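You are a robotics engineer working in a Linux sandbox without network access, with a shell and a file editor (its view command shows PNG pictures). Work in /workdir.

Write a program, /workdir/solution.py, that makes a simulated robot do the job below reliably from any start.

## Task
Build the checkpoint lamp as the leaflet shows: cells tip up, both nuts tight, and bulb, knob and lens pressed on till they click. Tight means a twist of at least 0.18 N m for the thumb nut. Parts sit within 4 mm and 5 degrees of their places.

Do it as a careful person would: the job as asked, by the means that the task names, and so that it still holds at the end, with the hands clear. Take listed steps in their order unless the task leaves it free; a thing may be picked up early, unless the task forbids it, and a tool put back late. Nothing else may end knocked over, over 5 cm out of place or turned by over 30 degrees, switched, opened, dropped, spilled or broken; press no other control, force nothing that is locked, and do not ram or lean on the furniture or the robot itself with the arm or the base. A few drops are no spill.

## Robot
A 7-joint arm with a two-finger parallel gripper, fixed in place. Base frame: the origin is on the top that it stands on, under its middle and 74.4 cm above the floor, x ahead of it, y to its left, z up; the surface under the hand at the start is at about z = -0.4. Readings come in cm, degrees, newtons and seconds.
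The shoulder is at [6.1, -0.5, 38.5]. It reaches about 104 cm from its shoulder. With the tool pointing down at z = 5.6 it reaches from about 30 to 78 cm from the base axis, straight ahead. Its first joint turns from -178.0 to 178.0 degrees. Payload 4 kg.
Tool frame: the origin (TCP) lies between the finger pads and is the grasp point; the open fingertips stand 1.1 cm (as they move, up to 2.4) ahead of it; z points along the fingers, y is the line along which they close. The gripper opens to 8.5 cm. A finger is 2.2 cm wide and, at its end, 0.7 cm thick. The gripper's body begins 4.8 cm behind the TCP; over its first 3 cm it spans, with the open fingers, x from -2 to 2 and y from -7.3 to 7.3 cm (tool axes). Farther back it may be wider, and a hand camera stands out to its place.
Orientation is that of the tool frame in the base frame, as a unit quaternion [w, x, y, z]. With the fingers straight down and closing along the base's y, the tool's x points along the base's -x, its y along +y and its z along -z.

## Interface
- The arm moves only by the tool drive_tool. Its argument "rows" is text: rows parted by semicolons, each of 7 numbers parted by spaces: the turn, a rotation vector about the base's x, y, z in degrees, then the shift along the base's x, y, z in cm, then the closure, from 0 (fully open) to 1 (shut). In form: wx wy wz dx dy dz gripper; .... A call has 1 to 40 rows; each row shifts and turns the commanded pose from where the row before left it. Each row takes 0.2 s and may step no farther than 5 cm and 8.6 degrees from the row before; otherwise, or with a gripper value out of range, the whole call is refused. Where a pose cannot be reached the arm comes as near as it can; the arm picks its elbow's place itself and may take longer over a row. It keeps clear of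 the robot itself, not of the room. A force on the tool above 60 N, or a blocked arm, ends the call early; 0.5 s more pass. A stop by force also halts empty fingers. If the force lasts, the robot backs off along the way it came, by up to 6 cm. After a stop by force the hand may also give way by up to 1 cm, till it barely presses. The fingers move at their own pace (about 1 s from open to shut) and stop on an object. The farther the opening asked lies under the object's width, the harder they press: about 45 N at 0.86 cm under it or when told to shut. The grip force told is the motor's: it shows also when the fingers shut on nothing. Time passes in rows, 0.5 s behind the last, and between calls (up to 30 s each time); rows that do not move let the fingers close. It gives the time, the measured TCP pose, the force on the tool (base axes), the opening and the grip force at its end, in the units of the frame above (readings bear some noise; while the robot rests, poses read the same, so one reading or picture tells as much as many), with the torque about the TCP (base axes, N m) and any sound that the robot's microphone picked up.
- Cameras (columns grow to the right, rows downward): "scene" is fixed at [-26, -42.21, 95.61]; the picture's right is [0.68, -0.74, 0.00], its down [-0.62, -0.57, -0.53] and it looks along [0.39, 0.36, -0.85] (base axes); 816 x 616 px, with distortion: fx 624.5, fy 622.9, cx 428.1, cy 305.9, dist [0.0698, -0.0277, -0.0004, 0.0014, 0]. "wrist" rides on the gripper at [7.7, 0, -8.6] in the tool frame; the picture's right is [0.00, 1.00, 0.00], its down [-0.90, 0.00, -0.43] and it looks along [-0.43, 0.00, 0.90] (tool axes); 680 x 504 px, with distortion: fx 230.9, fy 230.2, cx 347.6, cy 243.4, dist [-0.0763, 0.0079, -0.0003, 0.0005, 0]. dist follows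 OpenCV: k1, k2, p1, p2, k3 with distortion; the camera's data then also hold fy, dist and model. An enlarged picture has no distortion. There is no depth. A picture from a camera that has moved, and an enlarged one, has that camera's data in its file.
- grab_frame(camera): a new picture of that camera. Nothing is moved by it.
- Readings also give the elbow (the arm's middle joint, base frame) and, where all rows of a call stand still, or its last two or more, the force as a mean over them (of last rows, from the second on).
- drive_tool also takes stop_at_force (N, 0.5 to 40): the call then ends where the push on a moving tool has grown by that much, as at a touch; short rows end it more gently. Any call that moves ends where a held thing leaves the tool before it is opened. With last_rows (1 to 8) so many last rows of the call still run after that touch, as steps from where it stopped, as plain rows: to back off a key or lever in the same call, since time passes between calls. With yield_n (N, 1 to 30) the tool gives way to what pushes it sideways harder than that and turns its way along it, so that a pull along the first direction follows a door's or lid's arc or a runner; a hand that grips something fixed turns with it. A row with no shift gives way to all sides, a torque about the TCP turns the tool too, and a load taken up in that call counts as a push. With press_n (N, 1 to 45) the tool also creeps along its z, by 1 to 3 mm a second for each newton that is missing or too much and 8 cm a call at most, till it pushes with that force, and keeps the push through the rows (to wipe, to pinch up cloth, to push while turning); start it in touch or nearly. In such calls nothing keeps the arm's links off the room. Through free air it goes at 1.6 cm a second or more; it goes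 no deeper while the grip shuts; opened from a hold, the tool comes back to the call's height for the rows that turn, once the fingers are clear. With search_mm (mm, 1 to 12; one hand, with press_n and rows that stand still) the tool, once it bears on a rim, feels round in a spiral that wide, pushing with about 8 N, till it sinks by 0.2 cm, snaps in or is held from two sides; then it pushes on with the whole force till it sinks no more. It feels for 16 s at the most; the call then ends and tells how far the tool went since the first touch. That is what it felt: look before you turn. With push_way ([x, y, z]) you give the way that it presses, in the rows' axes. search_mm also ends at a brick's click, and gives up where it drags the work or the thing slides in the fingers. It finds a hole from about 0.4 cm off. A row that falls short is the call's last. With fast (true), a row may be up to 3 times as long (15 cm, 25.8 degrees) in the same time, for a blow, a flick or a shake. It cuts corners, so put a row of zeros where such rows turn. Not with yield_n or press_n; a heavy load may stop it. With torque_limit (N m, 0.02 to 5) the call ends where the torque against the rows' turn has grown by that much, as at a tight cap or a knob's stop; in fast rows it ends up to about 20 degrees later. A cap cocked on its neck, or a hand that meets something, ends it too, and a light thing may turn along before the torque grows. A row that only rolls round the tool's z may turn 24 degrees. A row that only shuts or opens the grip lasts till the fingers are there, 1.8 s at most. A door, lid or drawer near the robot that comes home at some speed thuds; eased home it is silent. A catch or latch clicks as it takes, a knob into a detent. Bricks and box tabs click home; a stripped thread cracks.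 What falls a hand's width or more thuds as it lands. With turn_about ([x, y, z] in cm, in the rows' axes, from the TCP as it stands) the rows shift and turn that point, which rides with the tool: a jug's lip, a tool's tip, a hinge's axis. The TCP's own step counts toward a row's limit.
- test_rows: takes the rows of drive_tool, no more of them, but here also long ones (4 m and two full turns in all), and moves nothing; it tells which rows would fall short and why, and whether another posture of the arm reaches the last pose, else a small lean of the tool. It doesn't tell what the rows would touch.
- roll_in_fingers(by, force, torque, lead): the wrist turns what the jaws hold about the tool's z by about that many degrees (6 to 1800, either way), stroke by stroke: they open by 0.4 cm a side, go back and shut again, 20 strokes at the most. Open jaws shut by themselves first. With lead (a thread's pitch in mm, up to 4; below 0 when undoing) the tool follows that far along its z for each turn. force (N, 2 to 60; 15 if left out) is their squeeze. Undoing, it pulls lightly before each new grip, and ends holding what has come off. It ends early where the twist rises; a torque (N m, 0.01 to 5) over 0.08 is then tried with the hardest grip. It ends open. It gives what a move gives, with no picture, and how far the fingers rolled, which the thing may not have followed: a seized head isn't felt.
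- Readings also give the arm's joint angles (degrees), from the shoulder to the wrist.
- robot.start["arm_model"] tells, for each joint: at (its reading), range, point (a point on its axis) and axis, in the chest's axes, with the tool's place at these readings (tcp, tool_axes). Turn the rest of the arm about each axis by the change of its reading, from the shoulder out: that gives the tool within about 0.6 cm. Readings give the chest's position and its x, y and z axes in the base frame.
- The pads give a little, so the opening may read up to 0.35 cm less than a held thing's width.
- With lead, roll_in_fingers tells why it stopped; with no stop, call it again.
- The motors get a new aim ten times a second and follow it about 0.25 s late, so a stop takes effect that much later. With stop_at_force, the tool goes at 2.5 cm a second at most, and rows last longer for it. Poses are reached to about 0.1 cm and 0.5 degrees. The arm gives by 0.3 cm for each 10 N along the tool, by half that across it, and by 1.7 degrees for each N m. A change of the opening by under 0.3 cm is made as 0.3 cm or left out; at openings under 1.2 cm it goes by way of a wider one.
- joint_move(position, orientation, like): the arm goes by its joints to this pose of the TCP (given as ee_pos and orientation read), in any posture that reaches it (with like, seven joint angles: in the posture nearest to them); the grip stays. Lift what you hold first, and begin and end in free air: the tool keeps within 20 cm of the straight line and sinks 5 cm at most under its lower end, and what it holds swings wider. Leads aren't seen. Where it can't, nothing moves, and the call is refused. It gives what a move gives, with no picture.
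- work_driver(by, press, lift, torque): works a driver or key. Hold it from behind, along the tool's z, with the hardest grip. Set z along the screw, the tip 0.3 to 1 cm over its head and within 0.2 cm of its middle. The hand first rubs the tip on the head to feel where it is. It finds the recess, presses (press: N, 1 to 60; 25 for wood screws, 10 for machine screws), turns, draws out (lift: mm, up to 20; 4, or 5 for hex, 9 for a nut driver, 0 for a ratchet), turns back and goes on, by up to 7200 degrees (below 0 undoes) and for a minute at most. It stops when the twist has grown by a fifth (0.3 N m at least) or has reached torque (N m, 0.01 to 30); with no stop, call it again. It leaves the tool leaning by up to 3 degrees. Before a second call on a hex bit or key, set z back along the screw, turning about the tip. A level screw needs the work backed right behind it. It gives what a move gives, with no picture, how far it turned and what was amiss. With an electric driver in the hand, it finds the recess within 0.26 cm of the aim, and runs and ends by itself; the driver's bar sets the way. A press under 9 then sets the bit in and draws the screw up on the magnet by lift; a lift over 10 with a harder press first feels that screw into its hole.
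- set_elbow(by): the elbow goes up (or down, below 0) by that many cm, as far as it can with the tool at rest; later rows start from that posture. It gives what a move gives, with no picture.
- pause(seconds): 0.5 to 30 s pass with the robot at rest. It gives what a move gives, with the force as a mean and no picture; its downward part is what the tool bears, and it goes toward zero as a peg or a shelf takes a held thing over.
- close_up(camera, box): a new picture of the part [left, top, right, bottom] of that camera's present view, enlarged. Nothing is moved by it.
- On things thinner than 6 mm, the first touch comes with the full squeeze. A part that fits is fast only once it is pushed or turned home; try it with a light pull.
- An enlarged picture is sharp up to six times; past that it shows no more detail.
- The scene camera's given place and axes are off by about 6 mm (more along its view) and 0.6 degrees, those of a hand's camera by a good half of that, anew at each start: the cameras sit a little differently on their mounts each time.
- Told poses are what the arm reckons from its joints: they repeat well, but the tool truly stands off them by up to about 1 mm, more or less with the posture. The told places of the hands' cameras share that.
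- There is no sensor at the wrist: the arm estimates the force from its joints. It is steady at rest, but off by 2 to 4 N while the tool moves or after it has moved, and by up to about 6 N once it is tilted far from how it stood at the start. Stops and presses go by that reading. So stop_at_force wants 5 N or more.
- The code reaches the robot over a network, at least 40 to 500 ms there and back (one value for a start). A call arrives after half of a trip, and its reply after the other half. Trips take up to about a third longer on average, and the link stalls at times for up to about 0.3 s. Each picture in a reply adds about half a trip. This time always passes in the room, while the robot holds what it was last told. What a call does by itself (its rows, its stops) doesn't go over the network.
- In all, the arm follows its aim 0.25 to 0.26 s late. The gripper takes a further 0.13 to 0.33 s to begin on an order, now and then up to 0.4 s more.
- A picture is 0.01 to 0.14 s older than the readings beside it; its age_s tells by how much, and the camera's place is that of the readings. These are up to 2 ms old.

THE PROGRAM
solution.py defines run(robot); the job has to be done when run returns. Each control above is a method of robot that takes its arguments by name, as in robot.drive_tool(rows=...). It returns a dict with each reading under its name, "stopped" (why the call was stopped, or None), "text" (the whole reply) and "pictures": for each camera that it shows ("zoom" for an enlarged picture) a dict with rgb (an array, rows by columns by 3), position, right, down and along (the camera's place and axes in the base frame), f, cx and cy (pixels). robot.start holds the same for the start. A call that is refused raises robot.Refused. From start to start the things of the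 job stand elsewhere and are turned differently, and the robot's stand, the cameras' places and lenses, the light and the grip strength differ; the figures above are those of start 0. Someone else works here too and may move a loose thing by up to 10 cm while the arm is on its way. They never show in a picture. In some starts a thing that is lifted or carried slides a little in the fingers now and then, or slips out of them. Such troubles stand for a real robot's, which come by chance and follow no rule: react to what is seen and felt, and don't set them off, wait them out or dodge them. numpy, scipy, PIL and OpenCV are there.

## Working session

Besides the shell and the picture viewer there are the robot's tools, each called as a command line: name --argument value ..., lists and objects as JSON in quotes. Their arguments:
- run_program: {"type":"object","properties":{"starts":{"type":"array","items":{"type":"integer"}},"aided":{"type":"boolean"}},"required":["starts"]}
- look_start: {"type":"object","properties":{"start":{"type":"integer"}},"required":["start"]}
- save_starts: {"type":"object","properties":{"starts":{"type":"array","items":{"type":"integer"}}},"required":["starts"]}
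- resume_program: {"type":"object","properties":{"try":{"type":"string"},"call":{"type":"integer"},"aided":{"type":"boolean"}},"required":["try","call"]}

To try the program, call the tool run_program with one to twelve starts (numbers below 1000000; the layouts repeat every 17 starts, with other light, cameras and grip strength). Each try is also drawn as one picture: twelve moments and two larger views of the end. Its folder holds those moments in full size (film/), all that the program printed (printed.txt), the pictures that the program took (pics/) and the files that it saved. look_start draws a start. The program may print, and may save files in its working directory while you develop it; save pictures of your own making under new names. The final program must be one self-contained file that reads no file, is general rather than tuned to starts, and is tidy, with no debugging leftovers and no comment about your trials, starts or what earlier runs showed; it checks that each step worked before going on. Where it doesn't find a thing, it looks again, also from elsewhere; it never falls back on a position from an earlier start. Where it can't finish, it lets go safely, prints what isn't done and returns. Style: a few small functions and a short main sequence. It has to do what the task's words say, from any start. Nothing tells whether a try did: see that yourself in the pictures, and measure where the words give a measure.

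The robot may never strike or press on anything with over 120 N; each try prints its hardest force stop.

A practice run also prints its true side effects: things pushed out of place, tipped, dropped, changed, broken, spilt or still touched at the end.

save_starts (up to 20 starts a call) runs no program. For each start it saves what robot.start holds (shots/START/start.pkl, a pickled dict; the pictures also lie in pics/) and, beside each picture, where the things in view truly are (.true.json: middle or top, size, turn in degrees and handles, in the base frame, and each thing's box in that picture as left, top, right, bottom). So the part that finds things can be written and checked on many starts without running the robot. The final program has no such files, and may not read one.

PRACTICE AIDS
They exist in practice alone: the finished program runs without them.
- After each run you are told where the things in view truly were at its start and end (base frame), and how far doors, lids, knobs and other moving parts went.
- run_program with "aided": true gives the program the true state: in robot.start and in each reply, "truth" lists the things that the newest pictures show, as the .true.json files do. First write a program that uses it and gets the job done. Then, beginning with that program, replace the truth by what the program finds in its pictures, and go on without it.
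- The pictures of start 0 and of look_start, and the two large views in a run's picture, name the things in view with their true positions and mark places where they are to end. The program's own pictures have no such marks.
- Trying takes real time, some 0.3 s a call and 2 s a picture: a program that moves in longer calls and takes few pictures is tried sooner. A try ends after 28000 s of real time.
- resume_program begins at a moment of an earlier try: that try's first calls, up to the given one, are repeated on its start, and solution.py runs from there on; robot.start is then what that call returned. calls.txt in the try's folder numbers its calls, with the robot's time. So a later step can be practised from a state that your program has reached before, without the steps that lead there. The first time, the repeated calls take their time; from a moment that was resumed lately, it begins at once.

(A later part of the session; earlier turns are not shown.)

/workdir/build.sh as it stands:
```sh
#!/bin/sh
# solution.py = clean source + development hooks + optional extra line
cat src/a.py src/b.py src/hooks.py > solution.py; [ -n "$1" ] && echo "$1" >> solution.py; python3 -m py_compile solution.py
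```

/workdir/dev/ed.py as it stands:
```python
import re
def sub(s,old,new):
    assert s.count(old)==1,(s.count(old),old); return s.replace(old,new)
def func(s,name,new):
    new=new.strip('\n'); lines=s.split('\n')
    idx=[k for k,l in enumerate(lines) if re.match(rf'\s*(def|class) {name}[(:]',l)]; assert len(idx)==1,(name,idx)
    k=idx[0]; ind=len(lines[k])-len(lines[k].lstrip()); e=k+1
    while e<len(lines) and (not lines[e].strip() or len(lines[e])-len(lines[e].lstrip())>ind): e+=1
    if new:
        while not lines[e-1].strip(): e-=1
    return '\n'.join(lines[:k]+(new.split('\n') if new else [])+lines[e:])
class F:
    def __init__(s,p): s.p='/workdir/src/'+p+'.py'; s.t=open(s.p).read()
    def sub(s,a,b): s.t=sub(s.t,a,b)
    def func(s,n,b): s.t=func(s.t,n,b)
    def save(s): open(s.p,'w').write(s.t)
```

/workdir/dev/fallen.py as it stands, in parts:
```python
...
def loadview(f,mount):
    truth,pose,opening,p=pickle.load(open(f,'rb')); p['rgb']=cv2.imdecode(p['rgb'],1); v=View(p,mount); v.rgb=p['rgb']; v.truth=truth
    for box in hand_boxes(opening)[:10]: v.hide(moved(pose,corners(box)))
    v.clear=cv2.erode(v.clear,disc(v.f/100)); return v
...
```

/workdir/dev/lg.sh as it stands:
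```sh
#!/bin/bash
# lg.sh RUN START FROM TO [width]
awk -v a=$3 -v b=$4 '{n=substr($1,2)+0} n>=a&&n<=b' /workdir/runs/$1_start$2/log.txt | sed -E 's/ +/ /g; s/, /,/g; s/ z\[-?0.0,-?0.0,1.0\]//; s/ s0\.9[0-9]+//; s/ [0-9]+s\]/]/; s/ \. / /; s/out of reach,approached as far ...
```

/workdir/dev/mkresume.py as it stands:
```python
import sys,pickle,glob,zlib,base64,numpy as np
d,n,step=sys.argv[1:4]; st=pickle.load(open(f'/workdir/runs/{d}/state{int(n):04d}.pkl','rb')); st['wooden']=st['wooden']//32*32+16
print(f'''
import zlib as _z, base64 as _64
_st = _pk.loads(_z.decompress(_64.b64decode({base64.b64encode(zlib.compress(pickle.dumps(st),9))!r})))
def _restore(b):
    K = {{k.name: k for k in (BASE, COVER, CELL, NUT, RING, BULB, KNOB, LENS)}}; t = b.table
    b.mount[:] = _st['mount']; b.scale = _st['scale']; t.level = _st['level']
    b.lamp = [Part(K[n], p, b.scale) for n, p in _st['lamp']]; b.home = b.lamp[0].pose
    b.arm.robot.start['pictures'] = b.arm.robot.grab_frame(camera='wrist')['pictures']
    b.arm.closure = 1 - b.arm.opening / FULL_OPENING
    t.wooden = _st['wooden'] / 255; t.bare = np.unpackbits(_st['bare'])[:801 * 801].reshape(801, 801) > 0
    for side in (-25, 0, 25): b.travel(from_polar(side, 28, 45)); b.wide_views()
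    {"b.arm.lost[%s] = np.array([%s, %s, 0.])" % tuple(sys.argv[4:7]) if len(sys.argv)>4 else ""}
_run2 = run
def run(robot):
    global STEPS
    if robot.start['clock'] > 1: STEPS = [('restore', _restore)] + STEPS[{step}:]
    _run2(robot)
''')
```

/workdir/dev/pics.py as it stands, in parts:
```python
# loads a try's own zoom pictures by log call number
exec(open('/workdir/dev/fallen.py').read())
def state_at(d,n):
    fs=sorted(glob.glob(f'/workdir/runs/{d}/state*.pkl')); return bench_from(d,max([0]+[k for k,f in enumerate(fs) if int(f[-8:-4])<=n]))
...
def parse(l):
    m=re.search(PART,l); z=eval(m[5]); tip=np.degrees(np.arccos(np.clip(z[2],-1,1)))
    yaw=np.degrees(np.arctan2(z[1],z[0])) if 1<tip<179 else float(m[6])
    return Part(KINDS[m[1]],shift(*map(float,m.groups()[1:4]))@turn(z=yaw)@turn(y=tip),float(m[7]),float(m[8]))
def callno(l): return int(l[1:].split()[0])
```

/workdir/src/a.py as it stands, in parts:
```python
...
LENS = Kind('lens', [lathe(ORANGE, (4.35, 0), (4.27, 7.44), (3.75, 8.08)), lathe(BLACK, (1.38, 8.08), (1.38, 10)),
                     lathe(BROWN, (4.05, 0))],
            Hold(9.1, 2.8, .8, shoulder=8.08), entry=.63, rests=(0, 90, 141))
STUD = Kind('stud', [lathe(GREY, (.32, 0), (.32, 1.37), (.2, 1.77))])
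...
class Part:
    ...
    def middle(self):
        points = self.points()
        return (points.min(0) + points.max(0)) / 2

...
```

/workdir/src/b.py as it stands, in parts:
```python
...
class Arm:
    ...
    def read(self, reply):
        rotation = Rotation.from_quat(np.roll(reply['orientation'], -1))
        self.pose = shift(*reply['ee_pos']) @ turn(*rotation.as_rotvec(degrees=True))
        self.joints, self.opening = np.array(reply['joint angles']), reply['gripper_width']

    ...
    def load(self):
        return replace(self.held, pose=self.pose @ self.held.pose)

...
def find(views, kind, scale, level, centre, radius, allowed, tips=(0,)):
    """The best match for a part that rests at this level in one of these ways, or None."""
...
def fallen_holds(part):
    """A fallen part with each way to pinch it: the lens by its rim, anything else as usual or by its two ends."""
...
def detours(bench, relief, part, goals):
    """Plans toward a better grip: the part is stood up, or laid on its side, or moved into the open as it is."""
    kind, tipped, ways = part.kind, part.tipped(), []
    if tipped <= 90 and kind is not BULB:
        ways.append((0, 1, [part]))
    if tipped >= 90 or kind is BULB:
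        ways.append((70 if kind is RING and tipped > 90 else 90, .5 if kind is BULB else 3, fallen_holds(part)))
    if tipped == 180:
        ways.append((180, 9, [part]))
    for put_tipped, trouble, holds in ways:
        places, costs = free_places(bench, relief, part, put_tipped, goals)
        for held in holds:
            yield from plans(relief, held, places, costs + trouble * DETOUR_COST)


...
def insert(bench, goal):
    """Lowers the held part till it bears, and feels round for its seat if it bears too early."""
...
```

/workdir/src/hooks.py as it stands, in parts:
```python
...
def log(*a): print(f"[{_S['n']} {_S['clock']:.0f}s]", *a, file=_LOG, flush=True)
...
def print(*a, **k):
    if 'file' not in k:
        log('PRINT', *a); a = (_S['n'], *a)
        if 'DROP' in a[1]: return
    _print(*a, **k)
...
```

```bash
cd /workdir && for s in 374 378 379 382 385 387 390; do echo "== $s"; n=$(grep -n "PRINT lens: DROP" runs/039_start$s/log.txt | cut -d: -f1); tail -n +$n runs/039_start$s/log.txt | grep "PRINT\|LOCATED\|cheapest -> <\|stopped: " | head -14 | cut -c1-160; done
```

```text
== 374
[934 2152s] PRINT lens: DROP
[954 2206s]   LOCATED lens tipped 141 score 0.53 true amber lens tilt 141 off [-0.21  0.83 -0.9 ]
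[954 2206s] cheapest -> <plan 48.9 RIM [-63.0, 63.0, 8.0, 1.0, 4.0, -11.0] [34.0, 38.0, 4.0, -55.0, 4.0, 86.0]>
[986 2284s]   LOCATED lens tipped 90 score 0.62 true amber lens tilt 90 off [ 0.73 -0.79 -0.04]
[986 2284s] cheapest -> <plan 24.9 [20.0, 43.0, 5.0, 34.0, 9.0, 105.0] [29.0, 38.0, 10.0, -28.0, 47.0, 31.0]>
[1018 2364s]   LOCATED lens tipped 0 score 0.75 true amber lens tilt 0 off [ 0.02 -0.03 -0.05]
[1018 2364s] cheapest -> <plan 0.0 [28.0, 37.0, 10.0, -0.0, -0.0, 2.0] [-22.0, 26.0, 18.0, -0.0, -0.0, 1.0]>
[1018 2364s] cheapest -> <plan 8.0 [28.0, 37.0, 10.0, -0.0, -0.0, 2.0] [28.0, 37.0, 10.0, -0.0, -0.0, 2.0]>
[1047 2410s] PRINT The lamp is built.
== 378
[1033 2725s] PRINT lens: DROP
[1061 2824s] PRINT lens: it is nowhere to be seen
[1088 2936s] PRINT lens: it is nowhere to be seen
[1115 3046s] PRINT lens: it is nowhere to be seen
[1140 3144s] PRINT lens: it is nowhere to be seen
[1168 3256s] PRINT lens: it is nowhere to be seen
[1195 3365s] PRINT lens: it is nowhere to be seen
[1223 3476s] PRINT lens: it is nowhere to be seen
[1250 3588s] PRINT lens: it is nowhere to be seen
[1278 3702s] PRINT lens: it is nowhere to be seen
[1278 3702s] PRINT GAVE UP lens
[1281 3720s] PRINT Not done: lens
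== 379
[879 2017s] PRINT lens: DROP
[910 2113s] PRINT lens: it is nowhere to be seen
[943 2228s]   LOCATED lens tipped 141 score 0.54 true amber lens tilt 141 off [-0.56  0.35 -1.06]
[943 2228s] cheapest -> <plan 269.5 RIM [-33.0, 72.0, 8.0, -1.0, 4.0, -170.0] [57.0, 50.0, 4.0, -55.0, -2.0, -87.0]>
[943 2228s] PRINT lens: the hand cannot get at it
[958 2263s]   LOCATED lens tipped 141 score 0.55 true amber lens tilt 141 off [-0.55  0.31 -1.06]
[958 2263s] cheapest -> <plan 270.1 RIM [-33.0, 72.0, 8.0, -1.0, 4.0, -170.0] [57.0, 50.0, 4.0, -55.0, -2.0, -87.0]>
[958 2263s] PRINT lens: the hand cannot get at it
[973 2298s]   LOCATED lens tipped 141 score 0.53 true amber lens tilt 141 off [-0.57  0.31 -1.06]
[973 2298s] cheapest -> <plan 269.5 RIM [-33.0, 72.0, 8.0, -1.0, 4.0, -170.0] [57.0, 50.0, 4.0, -55.0, -2.0, -87.0]>
[973 2298s] PRINT lens: the hand cannot get at it
[988 2332s]   LOCATED lens tipped 141 score 0.54 true amber lens tilt 141 off [-0.56  0.31 -1.06]
[988 2332s] cheapest -> <plan 273.7 RIM [-33.0, 72.0, 8.0, -1.0, 4.0, -170.0] [57.0, 50.0, 4.0, -55.0, -2.0, -87.0]>
[988 2332s] PRINT lens: the hand cannot get at it
== 382
[824 2050s] PRINT lens: DROP
[841 2093s]   LOCATED lens tipped 90 score 0.42 true amber lens tilt 93 off [ 0.42 -0.44  0.18]
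[841 2093s] cheapest -> <plan 98.2 RIM [-32.0, 57.0, 5.0, -35.0, -42.0, -40.0] [-57.0, 50.0, 5.0, 55.0, -3.0, 87.0]>
[851 2120s] PRINT lens: the arm did not get there
[872 2166s]   LOCATED lens tipped 90 score 0.41 true amber lens tilt 93 off [ 0.5  -0.41  0.08]
[872 2166s] cheapest -> <plan 91.9 RIM [-35.0, 55.0, 5.0, -34.0, -44.0, -38.0] [-57.0, 50.0, 5.0, 55.0, -3.0, 87.0]>
[895 2223s] PRINT lens: the hand met something beside it
[913 2264s]   LOCATED lens tipped 90 score 0.43 true amber lens tilt 93 off [ 0.27 -0.19  0.08]
[913 2264s] cheapest -> <plan 113.8 [-38.0, 65.0, 5.0, 23.0, 26.0, -42.0] [-51.0, 46.0, 10.0, -22.0, -50.0, -24.0]>
[913 2264s] PRINT lens: the hand cannot get at it
[926 2297s]   LOCATED lens tipped 90 score 0.47 true amber lens tilt 93 off [ 0.29 -0.19  0.08]
[926 2297s] cheapest -> <plan 113.8 [-38.0, 65.0, 5.0, 24.0, 26.0, -42.0] [-51.0, 46.0, 10.0, -22.0, -50.0, -24.0]>
[926 2297s] PRINT lens: the hand cannot get at it
[939 2331s]   LOCATED lens tipped 90 score 0.41 true amber lens tilt 93 off [ 0.29 -0.21  0.08]
== 385
[787 1754s] PRINT lens: DROP
[803 1792s]   LOCATED lens tipped 141 score 0.56 true amber lens tilt 141 off [-0.64  0.66 -1.01]
[803 1792s] cheapest -> <plan 39.0 RIM [-17.0, 25.0, 9.0, 2.0, 3.0, -31.0] [71.0, 52.0, 5.0, 52.0, 17.0, -71.0]>
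[834 1867s]   LOCATED lens tipped 90 score 0.62 true amber lens tilt 90 off [-0.06 -0.12 -0.01]
[834 1867s] cheapest -> <plan 13.5 [83.0, 46.0, 5.0, -44.0, -7.0, 99.0] [67.0, 46.0, 10.0, 17.0, -42.0, 23.0]>
[865 1939s]   LOCATED lens tipped 0 score 0.61 true amber lens tilt 0 off [-0.03  0.03 -0.04]
[865 1939s] cheapest -> <plan 0.0 [68.0, 47.0, 10.0, -0.0, -0.0, 2.0] [20.0, 30.0, 18.0, -0.0, -0.0, 2.0]>
[865 1939s] cheapest -> <plan 8.0 [68.0, 47.0, 10.0, -0.0, -0.0, 2.0] [68.0, 47.0, 10.0, -0.0, -0.0, 7.0]>
[901 1995s] PRINT The lamp is built.
== 387
[877 2026s] PRINT lens: DROP
[892 2060s]   LOCATED lens tipped 90 score 0.57 true amber lens tilt 90 off [ 0.61  0.45 -0.06]
[892 2060s] cheapest -> <plan 48.2 [-0.0, 37.0, 6.0, -9.0, 23.0, 21.0] [54.0, 48.0, 10.0, -60.0, 26.0, -114.0]>
[925 2146s]   LOCATED lens tipped 0 score 0.69 true amber lens tilt 0 off [ 0.1   0.03 -0.1 ]
[925 2146s] cheapest -> <plan 0.0 [52.0, 47.0, 11.0, -0.0, 0.0, -2.0] [27.0, 26.0, 19.0, -0.0, 0.0, -1.0]>
[925 2146s] cheapest -> <plan 8.0 [52.0, 47.0, 11.0, -0.0, 0.0, -2.0] [52.0, 47.0, 11.0, -0.0, 0.0, -7.0]>
[962 2204s] PRINT The lamp is built.
== 390
[863 2063s] PRINT lens: DROP
[876 2094s]   LOCATED lens tipped 0 score 0.61 true amber lens tilt 0 off [ 0.08 -0.02 -0.16]
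[876 2094s] cheapest -> <plan 0.0 [-40.0, 38.0, 9.0, -0.0, -0.0, 0.0] [-2.0, 27.0, 17.0, -0.0, 0.0, -5.0]>
[876 2094s] cheapest -> <plan 8.0 [-40.0, 38.0, 9.0, -0.0, -0.0, 0.0] [-44.0, 37.0, 9.0, -0.0, 0.0, -1.0]>
[905 2143s] PRINT The lamp is built.
```

```bash
cd /workdir && cat > dev/t72.py <<'E'
import sys,glob,pickle,numpy as np
for d,name in (('039_start378','leaflet'),('039_start387','leaflet'),('039_start382','bulb block')):
    last=None
    for f in sorted(glob.glob(f'/workdir/runs/{d}/view*.pkl')):
        t=[t for t in pickle.load(open(f,'rb'))[0] if t['name']==name]
        if not t: continue
        c=np.array(t[0]['centre'])
        if last is None or np.linalg.norm(c-last)>.15: print(d,name,'after',prev if last is not None else '', 'at',f[-8:-4],c,t[0].get('yaw'),t[0].get('tilt'))
        last=c; prev=f[-8:-4]
E
python3 dev/t72.py
```

```text
039_start378 leaflet after  at 0079 [ 52.6 -23.8  13.3] -105.0 0
039_start378 leaflet after 0275 at 0424 [ 53.3 -23.5  13.3] -108.0 0
039_start378 leaflet after 0424 at 0640 [ 54.9 -23.8  13.3] -113.0 0
039_start387 leaflet after  at 0091 [54.8  6.8 12.3] -90.0 0
039_start387 leaflet after 0787 at 0810 [55.   6.4 12.3] -91.0 0
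039_start387 leaflet after 0858 at 0882 [55.5  6.4 12.3] -89.0 0
039_start387 leaflet after 0897 at 0921 [58.5  6.5 12.3] -87.0 0
039_start382 bulb block after  at 0079 [ 29.2 -46.6   2.6] -91.0 90
039_start382 bulb block after 0809 at 0827 [ 28.7 -51.2   0.8] -112.0 0
```

```bash
cd /workdir && dev/lg.sh 039 387 892 912 200; echo; grep "PRINT\|LOCATED\|cheapest -> <" runs/039_start387/log.txt | awk -F'[][ ]' '$2>770 && $2<882' | cut -c1-150; echo;  grep "PRINT\|LOCATED\|cheapest -> <" runs/039_start378/log.txt | awk -F'[][ ]' '$2>275 && $2<640' | cut -c1-150
```

```text
[892] find_loose lens -> <lens [33.71 -3.93 4.26] z[0.933,0.359,0.0] yaw21.0 sc0.57>
[892] locate lens -> <lens [33.71 -3.93 4.26] z[0.933,0.359,0.0] yaw21.0 sc0.57>
[892] LOCATED lens tipped 90 score 0.57 true amber lens tilt 90 off [ 0.61 0.45 -0.06]
[892] cheapest -> none
[892] cheapest -> <plan 48.2 [-0.0,37.0,6.0,-9.0,23.0,21.0] [54.0,48.0,10.0,-60.0,26.0,-114.0]>
[893] drive 1 [29.85,-1.96,30.0] F [-0.8,-2.4,1.8] Tz -0.03 w 3.52 q [-13,-1,-8,130,0,51,0] 
[894] joint [49.35,2.12,26.71] F [-1.7,-1.1,1.3] Tz -0.02 w 3.52 q [2,26,0,101,0,53,18] 
[895] joint [43.2,-0.34,22.87] F [-0.2,3.3,0.8] Tz 0.22 w 3.52 q [5,38,0,93,7,73,12] 
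[896] drive 11 stop_a=10 [43.16,-0.21,12.29] F [-1.0,1.1,2.4] Tz 0.23 w 3.52 q [5,49,0,96,8,60,10] 
[897] fit <lens [33.73 -4.1 4.26] z[0.929,0.37,0.0] yaw21.7 sc0.73> d [-0. -0. 0.65 0.02 -0.17 0. ] 
[897] measure lens score 0.44
[897] fit <lens [33.75 -4.02 4.31] z[0.932,0.362,0.0] yaw21.3 sc0.74> d [ 0. -0. 0.2 0.04 -0.09 0.05] 
[898] drive 4 stop_a=6 [43.2,-0.27,11.54] F [-0.2,0.8,2.7] Tz 0.15 w 3.52 q [5,50,0,96,8,58,11] 
[899] drive 28 stop_a=6 [43.23,-0.3,6.3] F [-1.3,-0.2,2.5] Tz 0.13 w 3.52 q [5,56,0,96,8,52,10] 
[900] drive 3 stop_a=6 [43.14,-0.34,5.75] F [-1.2,0.9,2.8] Tz 0.14 w 3.52 q [6,56,1,96,8,52,10] 
[901] drive 1 [43.18,-0.34,5.77] F [-0.5,0.6,2.6] Tz 0.08 w 2.76 q [6,56,1,96,8,52,10] 
[901] pick -> 
[902] drive 6 [43.16,-0.32,22.74] F [-1.1,0.7,0.2] Tz 0.15 w 2.76 q [5,38,0,93,7,73,12] 
[903] joint [49.25,2.07,26.62] F [-2.0,-2.3,0.1] Tz -0.15 w 2.76 q [2,26,-1,101,0,53,18] 
[904] joint [43.8,13.72,27.85] F [-0.1,-2.8,-0.7] Tz -0.08 w 2.76 q [22,21,2,106,-1,53,-20] 
[905] joint [39.46,25.4,29.02] F [-1.2,-1.8,-0.8] Tz 0.04 w 2.76 q [37,22,0,102,0,56,-59] 
[906] joint [34.88,37.32,30.04] F [-1.0,-3.9,-0.1] Tz -0.04 w 2.76 q [52,28,0,91,0,62,-93] 
[907] joint [27.16,50.51,31.06] F [-0.6,-2.0,-0.7] Tz -0.03 w 2.76 q [68,36,2,72,-2,71,-126] 
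[908] joint [34.14,38.34,22.67] F [-3.2,1.8,-1.6] Tz 0.24 w 2.76 q [78,68,2,59,38,106,-144] 
[909] drive 11 stop_a=10 [34.21,38.33,12.08] F [-1.9,0.5,0.6] Tz 0.26 w 2.76 q [78,79,3,54,36,100,-148] 
[910] drive 18 stop_a=6 [34.22,38.4,10.01] F [-2.5,-0.1,1.3] Tz 0.31 w 2.76 q [78,81,3,52,37,100,-149] STOP 14: TOUCH
[911] drive 7 stop_a=6 [34.17,38.36,10.01] F [-3.2,0.3,1.2] Tz 0.33 w 2.76 q [78,81,3,53,37,100,-149] STOP 3: TOUCH
[912] drive 1 [34.17,38.36,10.01] F [-3.1,0.7,0.5] Tz 0.27 w 3.6 q [78,81,3,53,37,100,-149] 

[778 1813s]   LOCATED knob tipped 90 score 0.63 true switch knob tilt 90 off [-0.08 -0.05 -0.06]
[778 1813s] cheapest -> <plan 30.3 [41.0, 62.0, 3.0, 19.0, -23.0, -141.0] [53.0, 50.0, 2.0, -23.0, -55.0, -23.0]>
[824 1935s]   LOCATED knob tipped 0 score 0.74 true switch knob tilt 0 off [-0.01 -0.    0.05]
[824 1935s] cheapest -> <plan 0.6 [52.0, 52.0, 3.0, -0.0, 0.0, -2.0] [36.0, 32.0, 11.0, -0.0, -0.0, 0.0]>
[824 1935s] cheapest -> <plan 8.0 [52.0, 52.0, 3.0, -0.0, 0.0, -2.0] [52.0, 52.0, 3.0, -0.0, 0.0, -7.0]>
[865 2003s]   LOCATED lens tipped 0 score 0.71 true amber lens tilt 0 off [ 0.11  0.13 -0.1 ]
[865 2003s] cheapest -> <plan 0.2 [-18.0, 33.0, 11.0, 5.0, -0.0, -92.0] [27.0, 26.0, 19.0, 0.0, 5.0, -1.0]>
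[865 2003s] cheapest -> <plan 8.2 [-18.0, 33.0, 11.0, 5.0, -0.0, -92.0] [-36.0, 47.0, 11.0, -1.0, 5.0, 6.0]>
[877 2026s] PRINT lens: DROP

[282 670s]   LOCATED thumb nut tipped 0 score 0.63 true thumb nut tilt 0 off [-0.09  0.04 -0.06]
[282 670s] cheapest -> <plan 0.7 [44.0, 31.0, 2.0, -0.0, 0.0, -4.0] [-20.0, 27.0, 10.0, -0.0, -0.0, 3.0]>
[282 670s] cheapest -> <plan 8.0 [44.0, 31.0, 2.0, -0.0, 0.0, -4.0] [44.0, 32.0, 2.0, -0.0, 0.0, -14.0]>
[292 693s] PRINT thumb nut: DROP
[313 755s]   LOCATED thumb nut tipped 0 score 0.68 true thumb nut tilt 0 off [-0.11  0.04  0.01]
[313 755s] cheapest -> <plan 100.7 [31.0, 23.0, 2.0, -0.0, 0.0, -1.0] [-20.0, 28.0, 10.0, -0.0, -0.0, 3.0]>
[313 755s] cheapest -> <plan 8.1 [31.0, 23.0, 2.0, 0.0, 5.0, -1.0] [20.0, 32.0, 2.0, 0.0, 5.0, -5.0]>
[317 767s] PRINT thumb nut: it is no longer where it was seen
[342 838s]   LOCATED thumb nut tipped 0 score 0.67 true thumb nut tilt 0 off [-7.78 -2.03  0.06]
[342 838s] cheapest -> <plan 0.7 [27.0, 31.0, 2.0, -0.0, 0.0, -7.0] [-20.0, 28.0, 10.0, -0.0, -0.0, 3.0]>
[342 838s] cheapest -> <plan 8.0 [27.0, 31.0, 2.0, -0.0, 0.0, -7.0] [20.0, 32.0, 2.0, -0.0, 0.0, -5.0]>
[387 1012s]   LOCATED thumb nut tipped 180 score 0.47 true thumb nut tilt 0 off [ 9.77 -9.25  8.05]
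[387 1012s] cheapest -> <plan 52.9 [68.0, 35.0, 2.0, -2.0, 45.0, 2.0] [18.0, 52.0, 2.0, 45.0, -2.0, 87.0]>
[404 1064s] PRINT thumb nut: the arm did not get there
[441 1172s]   LOCATED thumb nut tipped 180 score 0.46 true thumb nut tilt 180 off [-0.1   0.05  0.04]
[441 1172s] cheapest -> <plan 53.1 [68.0, 35.0, 2.0, -2.0, 45.0, 2.0] [18.0, 47.0, 2.0, 44.0, 10.0, 102.0]>
[481 1295s]   LOCATED thumb nut tipped 90 score 0.52 true thumb nut tilt 90 off [ 0.1  -0.17 -0.  ]
[481 1295s] cheapest -> <plan 25.5 [21.0, 47.0, 2.0, -44.0, -7.0, 100.0] [19.0, 41.0, 1.0, 30.0, -34.0, 41.0]>
[525 1431s]   LOCATED thumb nut tipped 0 score 0.67 true thumb nut tilt 0 off [-0.05  0.05  0.04]
[525 1431s] cheapest -> <plan 0.7 [20.0, 42.0, 2.0, -0.0, 0.0, -40.0] [-50.0, 33.0, 10.0, -0.0, -0.0, 2.0]>
[525 1431s] cheapest -> <plan 8.1 [20.0, 42.0, 2.0, -0.0, 0.0, -40.0] [4.0, 32.0, 2.0, -0.0, 0.0, -4.0]>
[537 1461s] PRINT thumb nut: DROP
[559 1531s]   LOCATED thumb nut tipped 180 score 0.53 true thumb nut tilt 0 off [-0.49 -2.95  8.09]
[559 1531s] cheapest -> <plan 42.0 [23.0, 43.0, 2.0, 21.0, -40.0, 27.0] [22.0, 39.0, 2.0, -28.0, 35.0, 38.0]>
[600 1652s]   LOCATED thumb nut tipped 90 score 0.50 true thumb nut tilt 90 off [ 0.08  0.11 -0.09]
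[600 1652s] cheapest -> <plan 20.9 [19.0, 36.0, 2.0, 30.0, -34.0, 42.0] [15.0, 32.0, 1.0, -43.0, -12.0, 105.0]>
```

View /workdir/runs/039_start387/film.png

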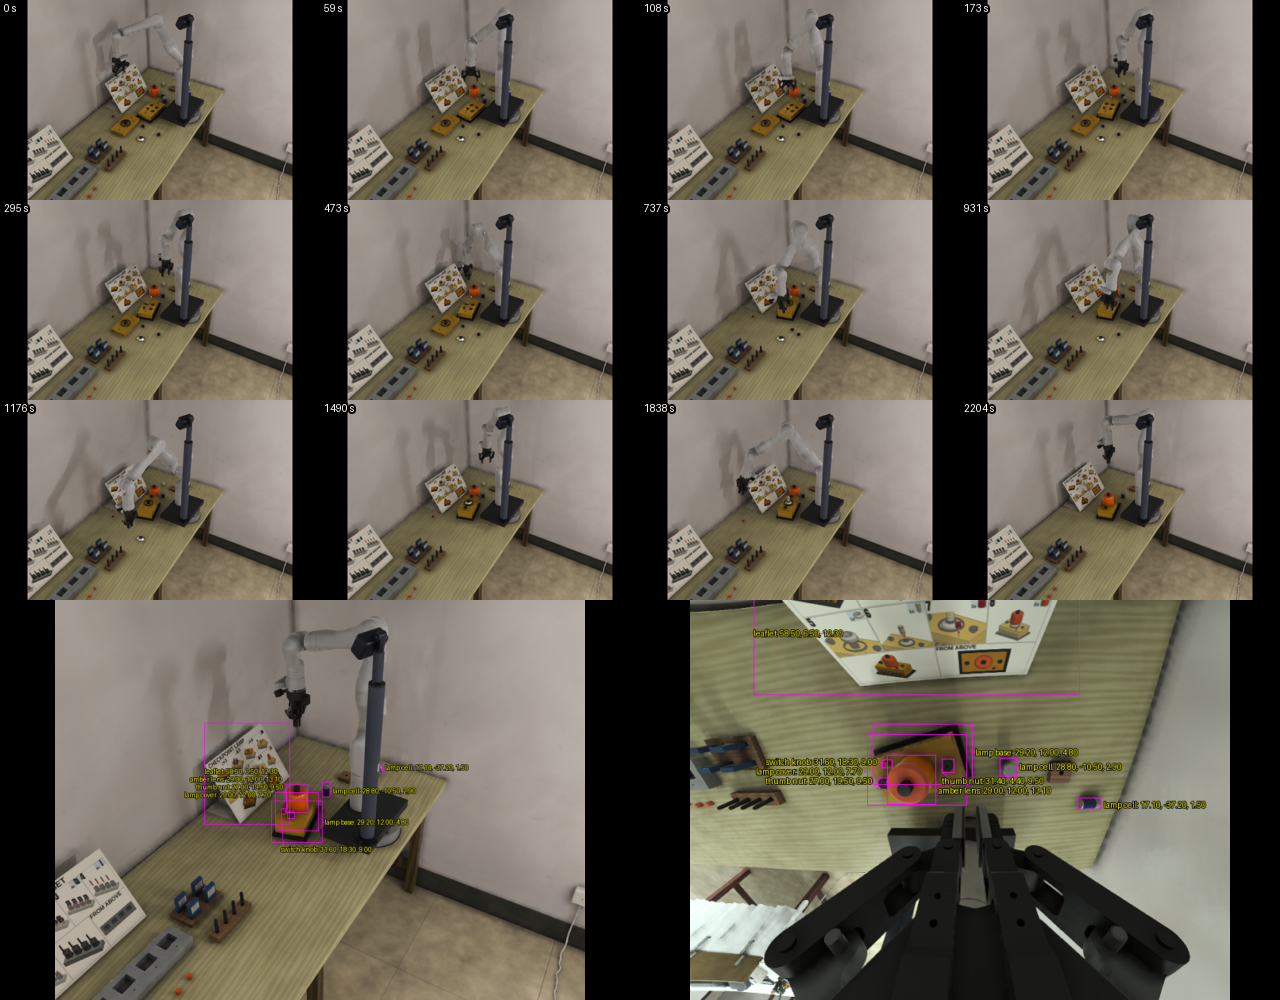

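```bash
cd /workdir && python3 - <<'E'
import sys; sys.path.insert(0,'/workdir/dev')
from ed import *
a=F('a'); a.sub("rests=(0, 90, 141))","rests=(0, 90, 141, 180))"); a.save()
b=F('b'); b.sub("ways.append((180, 9, [part]))","ways.append((180, 9, fallen_holds(part)[:1]))"); b.save()
E
cat > dev/t73.py <<'E'
exec(open('/workdir/dev/pics.py').read())
import sys
for d in sorted(sum([glob.glob(f'/workdir/runs/{r}_start*') for r in sys.argv[1:]],[])):
    d=os.path.basename(d); c=0
    for l in open(f'/workdir/runs/{d}/log.txt'):
        if 'locate lens -> <' in l: p=parse(l)
        if 'LOCATED lens' not in l: continue
        n=callno(l); b=state_at(d,n)
        fs=[f for f in sorted(glob.glob(f'/workdir/runs/{d}/view*.pkl')) if n-12<int(f[-8:-4])<=n]
        if len(fs)<4 or c>3: continue
        c+=1
        vs=[loadview(f,b.mount) for f in fs[-4:]]
        r=[find(vs,LENS,b.scale,b.table.level,p.middle(),4,None,[t]) for t in LENS.rests]
        print(d,n,re.search(r'tilt (\S+)',l)[1],[round(float(x.score),2) if x else None for x in r])
E
python3 dev/t73.py 039 034
```

```text
034_start341 824 141 [0.16, 0.28, 0.5, 0.19]
034_start341 866 141 [0.2, 0.3, 0.47, 0.2]
034_start341 900 90 [0.15, 0.58, 0.23, 0.18]
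034_start341 932 0 [0.66, 0.16, 0.15, 0.14]
034_start342 798 141 [0.21, 0.2, 0.41, 0.22]
034_start342 835 141 [0.2, 0.18, 0.43, 0.19]
034_start342 870 90 [0.14, 0.47, 0.18, 0.11]
034_start342 903 0 [0.57, 0.17, 0.19, 0.12]
034_start343 765 0 [0.51, 0.15, 0.15, 0.11]
034_start344 1467 180 [0.22, 0.19, 0.29, 0.48]
034_start344 1510 180 [0.3, 0.21, 0.33, 0.49]
034_start344 1547 180 [0.3, 0.21, 0.31, 0.48]
034_start344 1667 180 [0.3, 0.2, 0.31, 0.49]
034_start345 948 0 [0.64, 0.16, 0.19, 0.18]
034_start347 959 0 [0.51, 0.19, 0.16, 0.13]
034_start351 839 0 [0.62, 0.15, 0.17, 0.13]
034_start352 1126 0 [0.09, 0.25, 0.19, None]
034_start352 1152 141 [0.19, 0.28, 0.56, 0.19]
034_start352 1183 141 [0.17, 0.25, 0.61, 0.22]
034_start352 1213 141 [0.2, 0.27, 0.62, 0.22]
039_start374 954 141 [0.22, 0.29, 0.54, 0.19]
039_start374 986 90 [0.21, 0.62, 0.2, 0.13]
039_start374 1018 0 [0.74, 0.2, 0.17, 0.14]
039_start379 943 141 [0.18, 0.23, 0.53, 0.2]
039_start379 958 141 [0.22, 0.29, 0.56, 0.17]
039_start379 973 141 [0.22, 0.29, 0.52, 0.17]
039_start379 988 141 [0.21, 0.3, 0.54, 0.17]
039_start381 937 180 [0.22, 0.22, 0.27, 0.57]
039_start381 984 180 [0.22, 0.27, 0.35, 0.51]
039_start381 1030 180 [0.23, 0.27, 0.25, 0.54]
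039_start381 1109 180 [0.24, 0.25, 0.31, 0.54]
039_start382 841 93 [0.19, 0.42, 0.19, 0.18]
039_start382 872 93 [0.17, 0.41, 0.24, 0.19]
039_start382 913 93 [0.16, 0.41, 0.23, 0.15]
039_start382 926 93 [0.16, 0.47, 0.25, 0.17]
039_start385 803 141 [0.24, 0.25, 0.55, 0.32]
039_start385 834 90 [0.16, 0.62, 0.2, 0.13]
039_start385 865 0 [0.6, 0.19, 0.17, 0.22]
039_start387 892 90 [0.22, 0.56, 0.21, 0.17]
039_start387 925 0 [0.68, 0.22, 0.21, 0.23]
039_start390 876 0 [0.61, 0.16, 0.17, 0.12]
```

```bash
cd /workdir && n=$(ls runs/039_start381/state09* | sed 's/.*state0//;s/.pkl//' | awk '$1>920' | head -1); echo $n; ./build.sh && python3 dev/mkresume.py 039_start381 $n 12 LENS 15 -26 >> solution.py; python3 -m py_compile solution.py
```

```text
926
```

resume_program --try "039_start381" --call 926 --aided true

```text
start 381: the program ran to its end; ended at 2352 s after 148 calls; force stops 0; side effects: none; picture: runs/040_start381/film.png
truly, at the start (base frame, cm): lamp base middle [31.7, -3.6, 4.1], turned 93.0 degrees; lamp cell middle [38.3, -40.8, 2.2], turned -31.0 degrees; lamp cell middle [24.1, -47.7, 2.2], turned 130.0 degrees; lamp cell middle [18.0, -18.6, 2.2], turned 67.0 degrees; lamp cover middle [39.2, 31.5, 2.1], turned 76.0 degrees; reflector ring middle [21.9, 26.8, 0.1], turned -119.0 degrees; thumb nut middle [14.9, 7.1, 0.0], turned -38.0 degrees; thumb nut middle [25.3, 41.2, 0.0], turned 173.0 degrees; amber lens middle [30.7, -25.4, 4.1], turned -42.0 degrees; switch knob middle [21.4, 16.8, 0.1], turned 32.0 degrees; leaflet middle [54.1, -5.4, 13.4], turned -94.0 degrees
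truly, at the end (base frame, cm): lamp base middle [32.4, -2.7, 4.1], turned 88.0 degrees; lamp cell middle [42.4, -36.7, 0.8], turned -43.0 degrees; lamp cell middle [7.2, -19.5, 0.8], turned -8.0 degrees; lamp cover middle [32.2, -2.6, 7.0], turned 87.0 degrees; thumb nut middle [32.0, -10.6, 8.7], turned -4.0 degrees; thumb nut middle [32.7, 5.2, 8.7], turned -168.0 degrees; amber lens middle [32.2, -2.6, 12.4], turned -67.0 degrees; switch knob middle [36.7, 2.6, 8.4], turned -4.0 degrees; leaflet middle [54.1, -5.4, 13.4], turned -94.0 degrees
148 The lamp is built.
```

```bash
cd /workdir && grep "PRINT\|LOCATED\|cheapest -> <\|measure\|stopped:" runs/040_start381/log.txt | cut -c1-170
```

```text
[18 2096s]   LOCATED lens tipped 180 score 0.54 true amber lens tilt 180 off [ 0.04 -0.   -0.15]
[18 2096s] cheapest -> <plan 72.8 RIM [-70.0, 21.0, 10.0, -14.0, 5.0, 70.0] [-45.0, 32.0, 10.0, 0.0, 15.0, -0.0]>
[23 2109s]   measure lens score 0.48
[47 2153s]   LOCATED lens tipped 180 score 0.49 true amber lens tilt 180 off [ 0.08  0.1  -0.15]
[47 2153s] cheapest -> <plan 64.1 RIM [-47.0, 29.0, 10.0, -26.0, 24.0, 47.0] [-78.0, 52.0, 4.0, -54.0, 11.0, -102.0]>
[51 2162s]   measure lens score 0.50
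[79 2226s]   LOCATED lens tipped 90 score 0.60 true amber lens tilt 90 off [ 0.05  0.19 -0.11]
[79 2226s] cheapest -> <plan 33.5 [-90.0, 47.0, 5.0, 25.0, -1.0, 87.0] [-90.0, 37.0, 9.0, -63.0, -17.0, 105.0]>
[84 2239s]   measure lens score 0.48
[112 2298s]   LOCATED lens tipped 0 score 0.56 true amber lens tilt 0 off [ 0.07 -0.11 -0.15]
[112 2298s] cheapest -> <plan 0.0 [-92.0, 37.0, 10.0, -0.0, -0.0, 2.0] [-6.0, 26.0, 18.0, -0.0, -0.0, 3.0]>
[112 2298s] cheapest -> <plan 8.0 [-92.0, 37.0, 10.0, -0.0, -0.0, 2.0] [-92.0, 37.0, 10.0, -0.0, -0.0, 2.0]>
[115 2303s]   measure lens score 0.65
[146 2348s]   measure lens score 0.55
[148 2352s] PRINT The lamp is built.
```

```bash
cd /workdir; mkdir -p old/v14 && cp src/a.py src/b.py old/v14/; cat src/a.py src/b.py > solution.py; python3 -m py_compile solution.py; awk 'length>120' solution.py; grep -n "open(\|pickle\|imwrite\|truth\|print(" solution.py; ls -d runs/*_start{393,395,396,397,398,399,402,404,405,407} shots/{393,395,396,397,398,399,402,404,405,407} 2>/dev/null; wc -l solution.py
```

```text
747:    def footprint(self, *clouds):
757:        return self.footprint(*(eye + rays * (self.level - eye[2]) / rays[:, 2:] for rays in bundles))
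796:            table.bare |= table.footprint(base.points())
798:        self.wall_distance = table.depth(table.footprint(np.vstack([table.places()[top][::7], near_robot])))
1481:            print(f'{name}: {failure}')
1506:    print('Not done: ' + ', '.join(step[0] for step in steps) if steps else 'The lamp is built.')
1506 solution.py
```

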